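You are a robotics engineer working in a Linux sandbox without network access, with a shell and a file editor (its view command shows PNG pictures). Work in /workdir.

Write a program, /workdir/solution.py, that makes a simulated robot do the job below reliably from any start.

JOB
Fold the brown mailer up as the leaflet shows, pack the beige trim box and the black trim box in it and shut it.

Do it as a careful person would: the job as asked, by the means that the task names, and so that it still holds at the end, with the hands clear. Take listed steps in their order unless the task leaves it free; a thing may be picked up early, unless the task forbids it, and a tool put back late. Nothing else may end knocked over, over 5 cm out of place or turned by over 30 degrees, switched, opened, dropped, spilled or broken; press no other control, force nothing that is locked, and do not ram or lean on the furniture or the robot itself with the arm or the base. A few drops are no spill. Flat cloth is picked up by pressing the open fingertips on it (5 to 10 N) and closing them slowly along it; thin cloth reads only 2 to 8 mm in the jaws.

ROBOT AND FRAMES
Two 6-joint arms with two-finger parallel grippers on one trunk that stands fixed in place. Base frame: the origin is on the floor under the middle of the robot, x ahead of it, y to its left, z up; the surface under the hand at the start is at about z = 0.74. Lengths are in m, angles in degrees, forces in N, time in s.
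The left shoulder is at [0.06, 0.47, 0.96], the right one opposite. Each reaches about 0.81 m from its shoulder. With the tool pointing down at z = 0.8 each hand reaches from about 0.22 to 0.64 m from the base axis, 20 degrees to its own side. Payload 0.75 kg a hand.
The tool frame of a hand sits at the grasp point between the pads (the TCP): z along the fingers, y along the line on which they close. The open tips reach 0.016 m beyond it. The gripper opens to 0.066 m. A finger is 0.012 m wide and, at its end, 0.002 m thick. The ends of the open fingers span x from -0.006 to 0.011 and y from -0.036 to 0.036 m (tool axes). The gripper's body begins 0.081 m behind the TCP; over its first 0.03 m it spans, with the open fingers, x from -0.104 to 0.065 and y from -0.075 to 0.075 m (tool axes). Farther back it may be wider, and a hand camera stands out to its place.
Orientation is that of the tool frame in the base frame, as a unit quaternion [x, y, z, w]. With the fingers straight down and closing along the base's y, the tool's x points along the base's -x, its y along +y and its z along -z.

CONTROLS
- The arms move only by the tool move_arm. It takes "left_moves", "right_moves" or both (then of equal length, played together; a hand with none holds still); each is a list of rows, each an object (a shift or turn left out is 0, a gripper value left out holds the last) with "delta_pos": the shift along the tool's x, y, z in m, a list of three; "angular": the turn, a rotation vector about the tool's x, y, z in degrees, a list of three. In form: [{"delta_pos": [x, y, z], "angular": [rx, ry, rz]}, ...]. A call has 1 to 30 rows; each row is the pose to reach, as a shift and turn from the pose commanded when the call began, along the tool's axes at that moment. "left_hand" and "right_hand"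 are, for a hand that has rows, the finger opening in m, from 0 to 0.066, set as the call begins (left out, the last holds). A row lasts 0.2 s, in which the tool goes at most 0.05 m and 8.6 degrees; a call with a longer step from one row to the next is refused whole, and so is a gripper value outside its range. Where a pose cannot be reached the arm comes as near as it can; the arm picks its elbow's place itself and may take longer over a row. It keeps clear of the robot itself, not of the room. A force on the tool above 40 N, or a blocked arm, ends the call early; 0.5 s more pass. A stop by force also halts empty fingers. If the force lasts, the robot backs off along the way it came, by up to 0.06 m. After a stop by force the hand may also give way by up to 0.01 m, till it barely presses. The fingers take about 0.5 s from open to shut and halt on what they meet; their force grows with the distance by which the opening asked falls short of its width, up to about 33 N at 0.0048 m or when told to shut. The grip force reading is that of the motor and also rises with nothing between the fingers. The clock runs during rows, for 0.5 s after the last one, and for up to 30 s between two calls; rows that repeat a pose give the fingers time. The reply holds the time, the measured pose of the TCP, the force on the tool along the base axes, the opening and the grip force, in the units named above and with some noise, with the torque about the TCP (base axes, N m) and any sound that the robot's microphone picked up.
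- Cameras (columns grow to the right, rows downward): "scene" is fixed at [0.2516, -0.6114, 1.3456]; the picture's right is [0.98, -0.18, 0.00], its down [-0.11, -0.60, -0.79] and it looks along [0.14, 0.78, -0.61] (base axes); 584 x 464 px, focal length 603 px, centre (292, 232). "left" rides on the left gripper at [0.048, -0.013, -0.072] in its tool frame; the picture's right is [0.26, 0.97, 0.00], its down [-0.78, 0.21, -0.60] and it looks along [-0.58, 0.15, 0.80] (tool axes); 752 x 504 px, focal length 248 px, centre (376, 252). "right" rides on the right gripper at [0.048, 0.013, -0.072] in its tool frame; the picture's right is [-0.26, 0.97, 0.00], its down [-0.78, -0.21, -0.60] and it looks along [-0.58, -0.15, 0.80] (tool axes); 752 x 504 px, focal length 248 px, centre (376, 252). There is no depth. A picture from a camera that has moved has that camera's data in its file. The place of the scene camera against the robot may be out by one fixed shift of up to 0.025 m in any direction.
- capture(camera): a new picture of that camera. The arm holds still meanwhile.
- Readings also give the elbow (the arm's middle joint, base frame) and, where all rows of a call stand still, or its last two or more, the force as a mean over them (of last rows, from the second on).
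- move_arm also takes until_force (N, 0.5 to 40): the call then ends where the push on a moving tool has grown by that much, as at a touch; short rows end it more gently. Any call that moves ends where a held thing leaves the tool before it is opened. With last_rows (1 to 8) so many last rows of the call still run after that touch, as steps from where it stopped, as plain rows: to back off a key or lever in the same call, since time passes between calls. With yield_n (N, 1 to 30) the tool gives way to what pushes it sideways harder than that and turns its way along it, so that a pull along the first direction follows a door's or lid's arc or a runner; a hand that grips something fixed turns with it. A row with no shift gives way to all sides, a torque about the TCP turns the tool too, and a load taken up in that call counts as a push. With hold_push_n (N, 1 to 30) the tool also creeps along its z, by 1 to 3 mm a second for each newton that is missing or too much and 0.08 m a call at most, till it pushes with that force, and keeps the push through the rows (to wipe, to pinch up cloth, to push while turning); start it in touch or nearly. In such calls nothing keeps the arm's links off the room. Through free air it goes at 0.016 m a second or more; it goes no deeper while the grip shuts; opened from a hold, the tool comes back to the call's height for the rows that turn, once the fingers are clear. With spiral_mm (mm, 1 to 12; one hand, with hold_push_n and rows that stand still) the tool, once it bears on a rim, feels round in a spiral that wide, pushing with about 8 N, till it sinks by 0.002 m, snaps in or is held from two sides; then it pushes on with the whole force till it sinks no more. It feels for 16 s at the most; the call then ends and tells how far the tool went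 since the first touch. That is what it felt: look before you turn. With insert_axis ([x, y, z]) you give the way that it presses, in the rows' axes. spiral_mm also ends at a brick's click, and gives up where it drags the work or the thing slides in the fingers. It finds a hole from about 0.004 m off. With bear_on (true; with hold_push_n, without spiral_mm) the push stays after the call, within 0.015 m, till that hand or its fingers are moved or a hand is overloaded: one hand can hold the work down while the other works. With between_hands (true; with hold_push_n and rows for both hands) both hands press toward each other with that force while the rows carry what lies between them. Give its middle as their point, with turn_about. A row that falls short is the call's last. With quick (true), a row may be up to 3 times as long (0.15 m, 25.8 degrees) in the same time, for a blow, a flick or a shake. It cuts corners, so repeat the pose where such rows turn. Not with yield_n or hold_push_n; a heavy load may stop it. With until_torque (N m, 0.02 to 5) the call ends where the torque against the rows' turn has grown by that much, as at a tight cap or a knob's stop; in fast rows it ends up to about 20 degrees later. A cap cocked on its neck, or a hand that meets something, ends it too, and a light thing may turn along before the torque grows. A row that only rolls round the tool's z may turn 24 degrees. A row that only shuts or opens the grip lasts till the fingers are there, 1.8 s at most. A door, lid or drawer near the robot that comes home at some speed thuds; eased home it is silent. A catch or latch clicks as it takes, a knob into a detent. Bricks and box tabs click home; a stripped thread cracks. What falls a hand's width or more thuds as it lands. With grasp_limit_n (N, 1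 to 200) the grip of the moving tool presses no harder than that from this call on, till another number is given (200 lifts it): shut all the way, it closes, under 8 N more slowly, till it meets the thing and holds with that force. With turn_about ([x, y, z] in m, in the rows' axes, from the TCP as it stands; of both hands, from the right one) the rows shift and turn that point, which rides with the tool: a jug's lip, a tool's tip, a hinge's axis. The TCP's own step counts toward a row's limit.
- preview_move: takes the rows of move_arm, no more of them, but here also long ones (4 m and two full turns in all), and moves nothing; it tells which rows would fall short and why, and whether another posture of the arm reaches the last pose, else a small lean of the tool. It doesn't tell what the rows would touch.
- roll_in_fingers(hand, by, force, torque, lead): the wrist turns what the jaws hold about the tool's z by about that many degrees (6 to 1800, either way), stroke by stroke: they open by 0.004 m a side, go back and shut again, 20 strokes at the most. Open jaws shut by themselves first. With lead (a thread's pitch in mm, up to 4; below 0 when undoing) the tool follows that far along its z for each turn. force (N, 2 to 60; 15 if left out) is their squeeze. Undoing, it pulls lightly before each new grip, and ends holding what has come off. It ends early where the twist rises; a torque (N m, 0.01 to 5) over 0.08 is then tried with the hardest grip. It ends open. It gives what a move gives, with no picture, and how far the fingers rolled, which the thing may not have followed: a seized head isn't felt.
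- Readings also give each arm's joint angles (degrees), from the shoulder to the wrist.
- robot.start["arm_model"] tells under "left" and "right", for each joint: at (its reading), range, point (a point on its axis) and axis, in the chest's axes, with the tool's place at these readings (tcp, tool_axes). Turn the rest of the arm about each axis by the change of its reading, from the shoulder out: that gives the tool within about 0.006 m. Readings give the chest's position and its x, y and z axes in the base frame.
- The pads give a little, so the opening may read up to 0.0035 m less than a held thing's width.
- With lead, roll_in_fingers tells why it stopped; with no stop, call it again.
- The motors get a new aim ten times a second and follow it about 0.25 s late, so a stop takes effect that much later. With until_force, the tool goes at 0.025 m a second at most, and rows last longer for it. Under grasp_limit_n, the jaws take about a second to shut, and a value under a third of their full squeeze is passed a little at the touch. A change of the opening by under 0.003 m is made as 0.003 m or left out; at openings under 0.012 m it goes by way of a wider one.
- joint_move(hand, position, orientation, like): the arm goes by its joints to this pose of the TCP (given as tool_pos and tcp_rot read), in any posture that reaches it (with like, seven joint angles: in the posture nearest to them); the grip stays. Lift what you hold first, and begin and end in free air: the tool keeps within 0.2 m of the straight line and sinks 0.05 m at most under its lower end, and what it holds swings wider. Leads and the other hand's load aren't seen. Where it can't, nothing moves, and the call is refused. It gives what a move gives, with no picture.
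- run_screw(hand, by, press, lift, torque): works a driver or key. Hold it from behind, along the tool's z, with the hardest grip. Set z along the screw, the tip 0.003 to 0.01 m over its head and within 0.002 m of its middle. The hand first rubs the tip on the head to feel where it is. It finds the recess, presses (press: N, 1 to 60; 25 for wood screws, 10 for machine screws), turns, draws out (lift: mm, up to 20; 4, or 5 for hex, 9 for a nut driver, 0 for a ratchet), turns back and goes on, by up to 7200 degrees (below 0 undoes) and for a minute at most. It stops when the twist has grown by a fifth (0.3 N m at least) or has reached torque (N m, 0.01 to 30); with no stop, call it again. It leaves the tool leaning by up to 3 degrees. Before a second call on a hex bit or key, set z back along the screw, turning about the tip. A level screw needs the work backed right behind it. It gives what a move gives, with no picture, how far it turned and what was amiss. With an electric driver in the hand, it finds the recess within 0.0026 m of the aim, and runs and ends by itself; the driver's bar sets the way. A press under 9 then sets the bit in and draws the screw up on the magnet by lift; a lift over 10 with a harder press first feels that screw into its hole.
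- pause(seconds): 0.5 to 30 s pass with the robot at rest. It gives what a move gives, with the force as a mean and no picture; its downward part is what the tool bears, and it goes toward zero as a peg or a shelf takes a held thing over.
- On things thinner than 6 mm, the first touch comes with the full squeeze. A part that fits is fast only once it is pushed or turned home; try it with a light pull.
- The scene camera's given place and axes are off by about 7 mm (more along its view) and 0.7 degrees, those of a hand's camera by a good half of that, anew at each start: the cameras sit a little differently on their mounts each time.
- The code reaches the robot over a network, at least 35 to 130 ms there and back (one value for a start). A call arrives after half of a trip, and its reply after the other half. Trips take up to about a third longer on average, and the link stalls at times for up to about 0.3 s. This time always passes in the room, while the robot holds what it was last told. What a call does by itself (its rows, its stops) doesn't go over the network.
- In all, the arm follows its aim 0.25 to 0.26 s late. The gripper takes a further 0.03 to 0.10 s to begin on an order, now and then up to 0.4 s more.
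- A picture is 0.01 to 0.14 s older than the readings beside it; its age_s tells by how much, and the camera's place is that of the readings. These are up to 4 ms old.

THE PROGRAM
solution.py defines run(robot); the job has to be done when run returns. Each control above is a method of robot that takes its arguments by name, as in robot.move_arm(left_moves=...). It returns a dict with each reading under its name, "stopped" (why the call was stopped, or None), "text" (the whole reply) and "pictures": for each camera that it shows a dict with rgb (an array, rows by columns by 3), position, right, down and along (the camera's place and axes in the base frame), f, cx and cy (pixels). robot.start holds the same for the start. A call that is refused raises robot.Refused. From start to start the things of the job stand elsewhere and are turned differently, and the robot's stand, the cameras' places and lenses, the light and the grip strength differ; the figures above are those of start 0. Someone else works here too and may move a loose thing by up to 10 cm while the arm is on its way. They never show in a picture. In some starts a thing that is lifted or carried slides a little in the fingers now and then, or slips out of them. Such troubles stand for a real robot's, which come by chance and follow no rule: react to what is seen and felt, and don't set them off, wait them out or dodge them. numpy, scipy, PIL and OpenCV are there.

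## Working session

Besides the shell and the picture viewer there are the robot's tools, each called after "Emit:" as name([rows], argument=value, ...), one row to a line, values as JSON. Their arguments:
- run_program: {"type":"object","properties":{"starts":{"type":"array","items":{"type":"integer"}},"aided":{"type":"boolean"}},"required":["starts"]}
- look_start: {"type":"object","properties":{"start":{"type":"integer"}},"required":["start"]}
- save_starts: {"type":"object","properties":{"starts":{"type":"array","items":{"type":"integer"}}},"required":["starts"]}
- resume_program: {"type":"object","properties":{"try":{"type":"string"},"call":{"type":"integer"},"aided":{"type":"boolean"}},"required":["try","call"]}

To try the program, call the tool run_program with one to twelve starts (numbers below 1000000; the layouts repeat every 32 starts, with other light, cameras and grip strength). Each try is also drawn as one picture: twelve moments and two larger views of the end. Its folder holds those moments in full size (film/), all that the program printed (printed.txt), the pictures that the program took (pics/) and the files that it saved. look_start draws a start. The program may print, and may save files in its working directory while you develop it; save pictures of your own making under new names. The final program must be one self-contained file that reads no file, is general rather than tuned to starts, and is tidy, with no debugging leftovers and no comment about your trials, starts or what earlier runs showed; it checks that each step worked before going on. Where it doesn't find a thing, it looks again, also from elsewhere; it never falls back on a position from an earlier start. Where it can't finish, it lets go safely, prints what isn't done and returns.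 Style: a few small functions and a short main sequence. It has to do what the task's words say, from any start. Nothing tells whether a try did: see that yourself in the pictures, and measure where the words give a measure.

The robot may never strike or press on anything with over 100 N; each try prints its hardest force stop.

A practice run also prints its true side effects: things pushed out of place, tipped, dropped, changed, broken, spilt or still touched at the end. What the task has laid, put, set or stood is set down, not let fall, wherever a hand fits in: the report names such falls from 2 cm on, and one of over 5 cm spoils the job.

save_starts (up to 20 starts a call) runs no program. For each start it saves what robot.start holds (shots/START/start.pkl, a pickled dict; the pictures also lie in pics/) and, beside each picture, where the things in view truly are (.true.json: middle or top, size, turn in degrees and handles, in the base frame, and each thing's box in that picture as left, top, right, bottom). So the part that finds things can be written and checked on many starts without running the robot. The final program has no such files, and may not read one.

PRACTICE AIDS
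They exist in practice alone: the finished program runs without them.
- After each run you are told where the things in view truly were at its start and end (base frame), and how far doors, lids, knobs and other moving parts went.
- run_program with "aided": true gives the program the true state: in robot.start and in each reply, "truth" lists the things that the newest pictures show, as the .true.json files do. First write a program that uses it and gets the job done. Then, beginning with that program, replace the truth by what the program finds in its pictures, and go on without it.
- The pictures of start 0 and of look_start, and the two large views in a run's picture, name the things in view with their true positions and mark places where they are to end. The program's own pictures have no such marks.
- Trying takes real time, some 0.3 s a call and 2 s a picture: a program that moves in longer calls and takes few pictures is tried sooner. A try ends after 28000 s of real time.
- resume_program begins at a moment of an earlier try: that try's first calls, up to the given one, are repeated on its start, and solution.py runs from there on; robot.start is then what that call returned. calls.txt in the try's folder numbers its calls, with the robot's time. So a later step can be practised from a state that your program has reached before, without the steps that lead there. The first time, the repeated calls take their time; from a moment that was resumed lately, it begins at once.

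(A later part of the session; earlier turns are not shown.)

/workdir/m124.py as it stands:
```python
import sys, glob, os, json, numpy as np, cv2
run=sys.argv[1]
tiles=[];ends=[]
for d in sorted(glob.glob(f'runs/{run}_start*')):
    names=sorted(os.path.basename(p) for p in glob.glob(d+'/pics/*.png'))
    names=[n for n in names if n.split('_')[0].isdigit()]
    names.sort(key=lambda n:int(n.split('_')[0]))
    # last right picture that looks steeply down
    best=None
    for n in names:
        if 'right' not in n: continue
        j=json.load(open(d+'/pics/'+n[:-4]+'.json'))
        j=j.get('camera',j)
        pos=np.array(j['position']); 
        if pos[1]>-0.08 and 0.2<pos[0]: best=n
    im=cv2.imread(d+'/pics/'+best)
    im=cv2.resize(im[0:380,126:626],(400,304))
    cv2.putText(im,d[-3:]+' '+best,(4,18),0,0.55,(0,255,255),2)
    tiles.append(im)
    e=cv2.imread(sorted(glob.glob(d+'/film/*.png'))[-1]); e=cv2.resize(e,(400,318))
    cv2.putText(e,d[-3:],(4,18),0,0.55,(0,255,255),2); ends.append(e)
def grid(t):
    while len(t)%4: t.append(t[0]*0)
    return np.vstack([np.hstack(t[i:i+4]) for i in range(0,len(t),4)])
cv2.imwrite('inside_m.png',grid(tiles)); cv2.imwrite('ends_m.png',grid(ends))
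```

```bash
cd /workdir; cmp solution.py final_v5.py && echo same; python3 m124.py 137; ls -la inside_m.png ends_m.png; wc solution.py
```

```text
same
-rw-r--r-- 1 agent agent 1582330 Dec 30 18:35 ends_m.png
-rw-r--r-- 1 agent agent 1925777 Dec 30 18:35 inside_m.png
 1839 10333 82008 solution.py
```

View /workdir/inside_m.png

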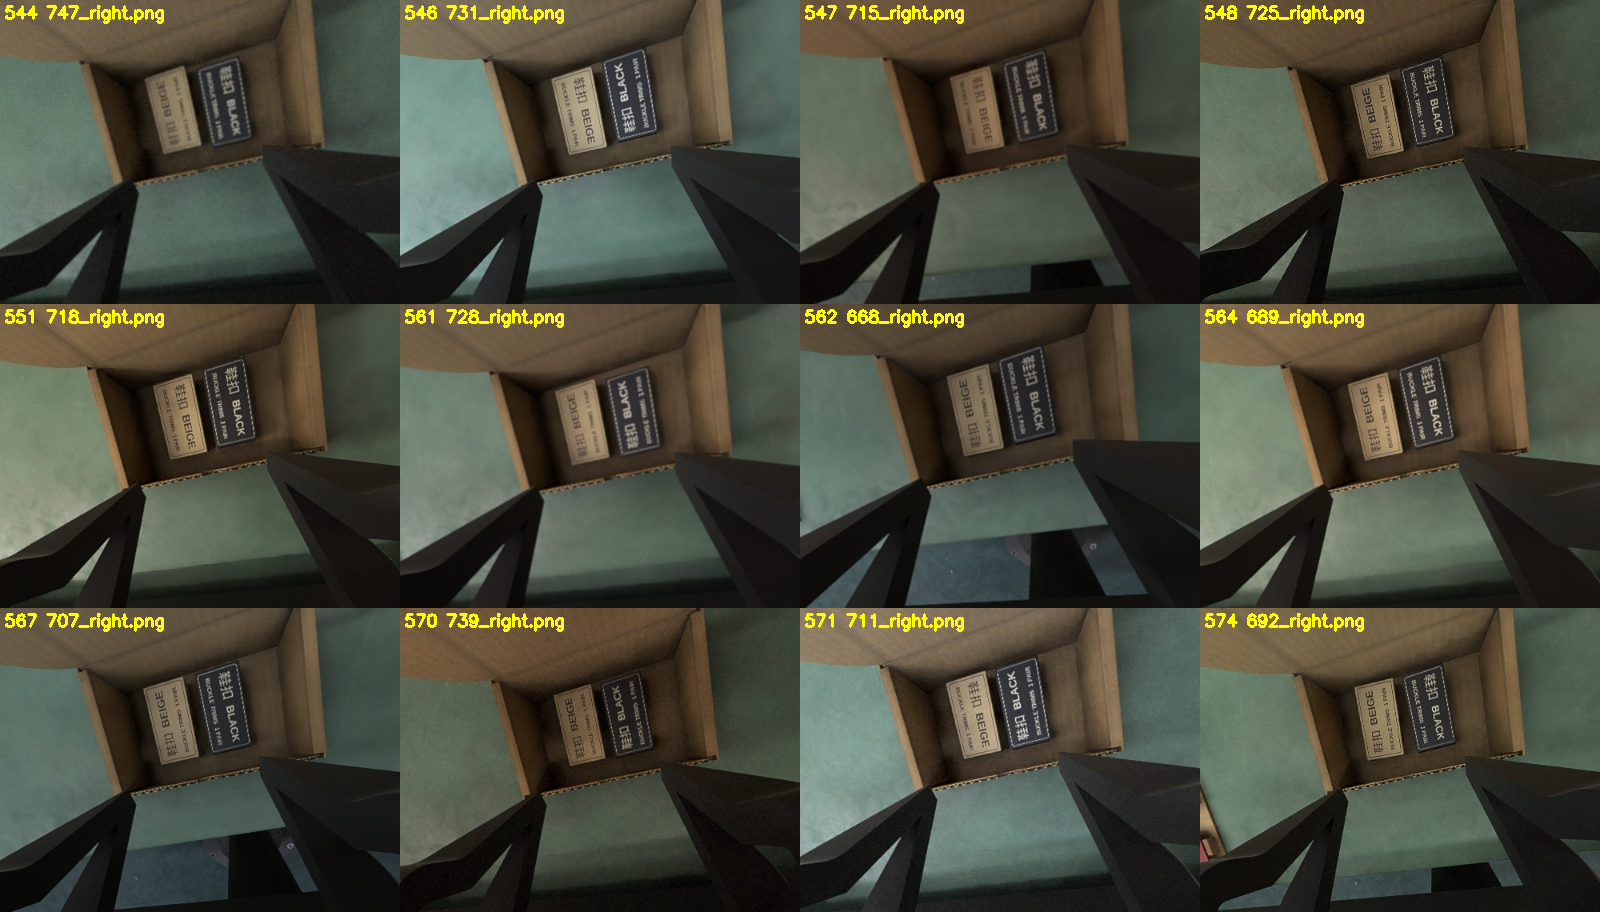

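View /workdir/ends_m.png

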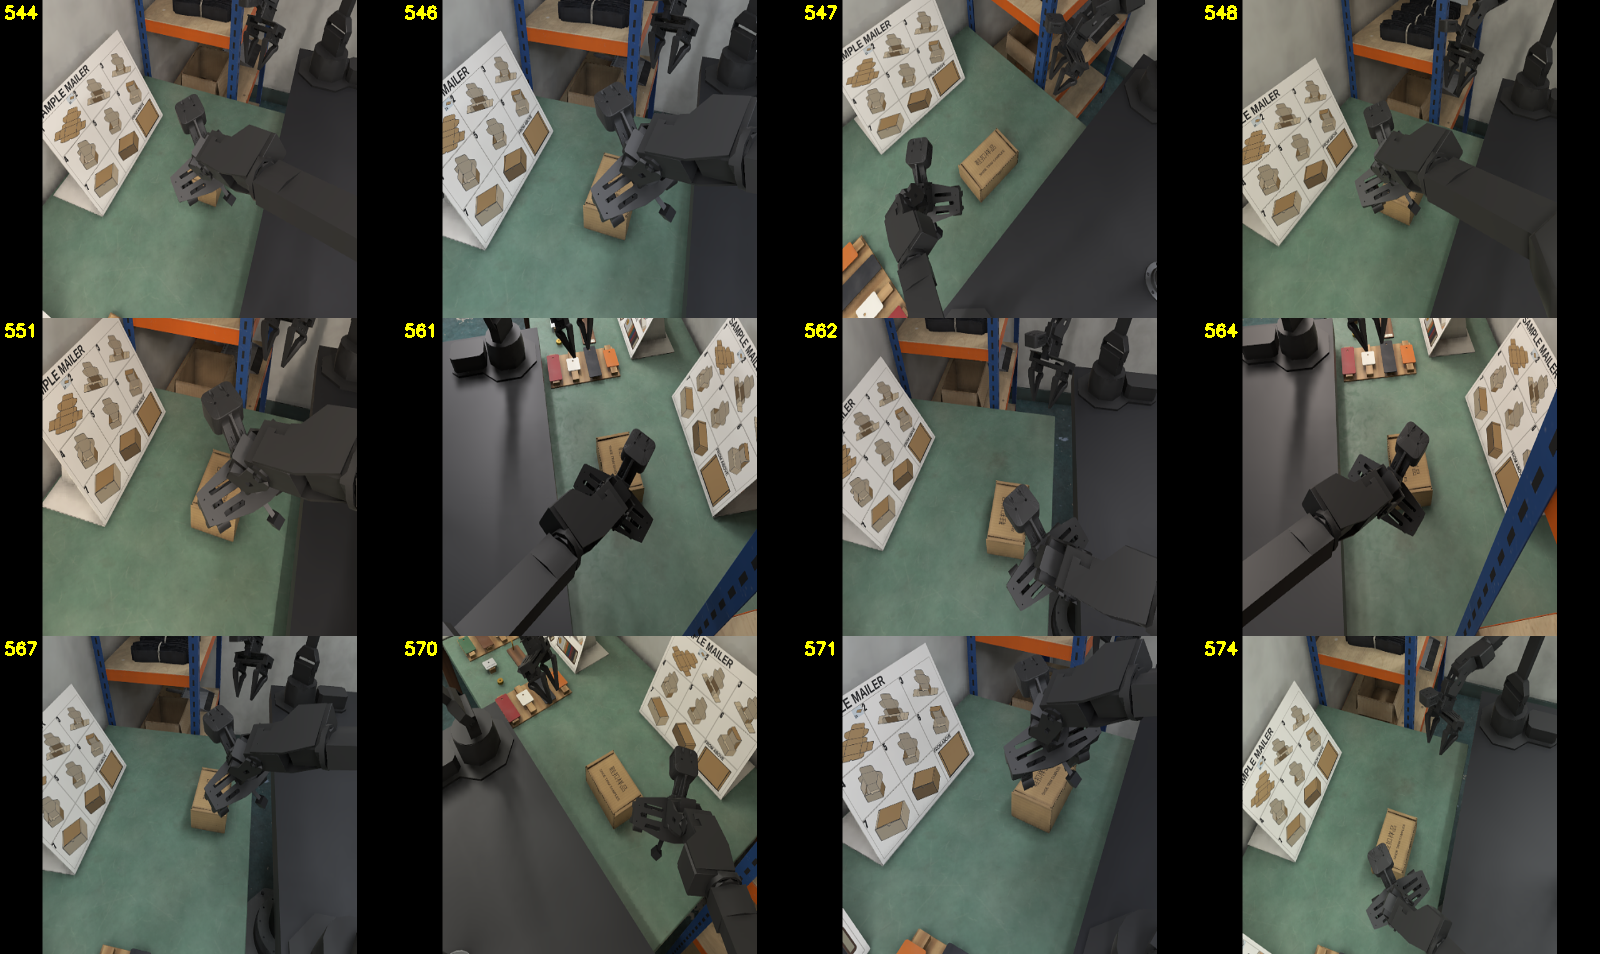

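```bash
cd /workdir; python3 -m py_compile solution.py && echo compiles; grep -nE "open\(|truth|pickle|imwrite|imread|np\.load|np\.save|\.save\(|debug|TODO" solution.py; grep -nE "^(import|from) " solution.py; sed -n '/^def run/,$p' solution.py
```

```text
compiles
7:import re
8:from collections import namedtuple
9:from contextlib import suppress
10:from functools import partial
11:from itertools import product
13:import cv2
14:import numpy as np
15:from scipy.ndimage import map_coordinates
16:from scipy.optimize import differential_evolution, least_squares
17:from scipy.spatial.transform import Rotation
def run(robot):
    job = Job(robot)
    for number, (_, stage) in enumerate(STAGES):
        try:
            if not any(job.attempt(stage) for _ in range(3)):
                raise Stuck("a hand is held up")
        except (Stuck, ValueError) as trouble:
            job.withdraw()
            print(f"Stopped: {trouble}. Not done: {', '.join(name for name, _ in STAGES[number:])}.")
            return
    print("The mailer is shut.")
```

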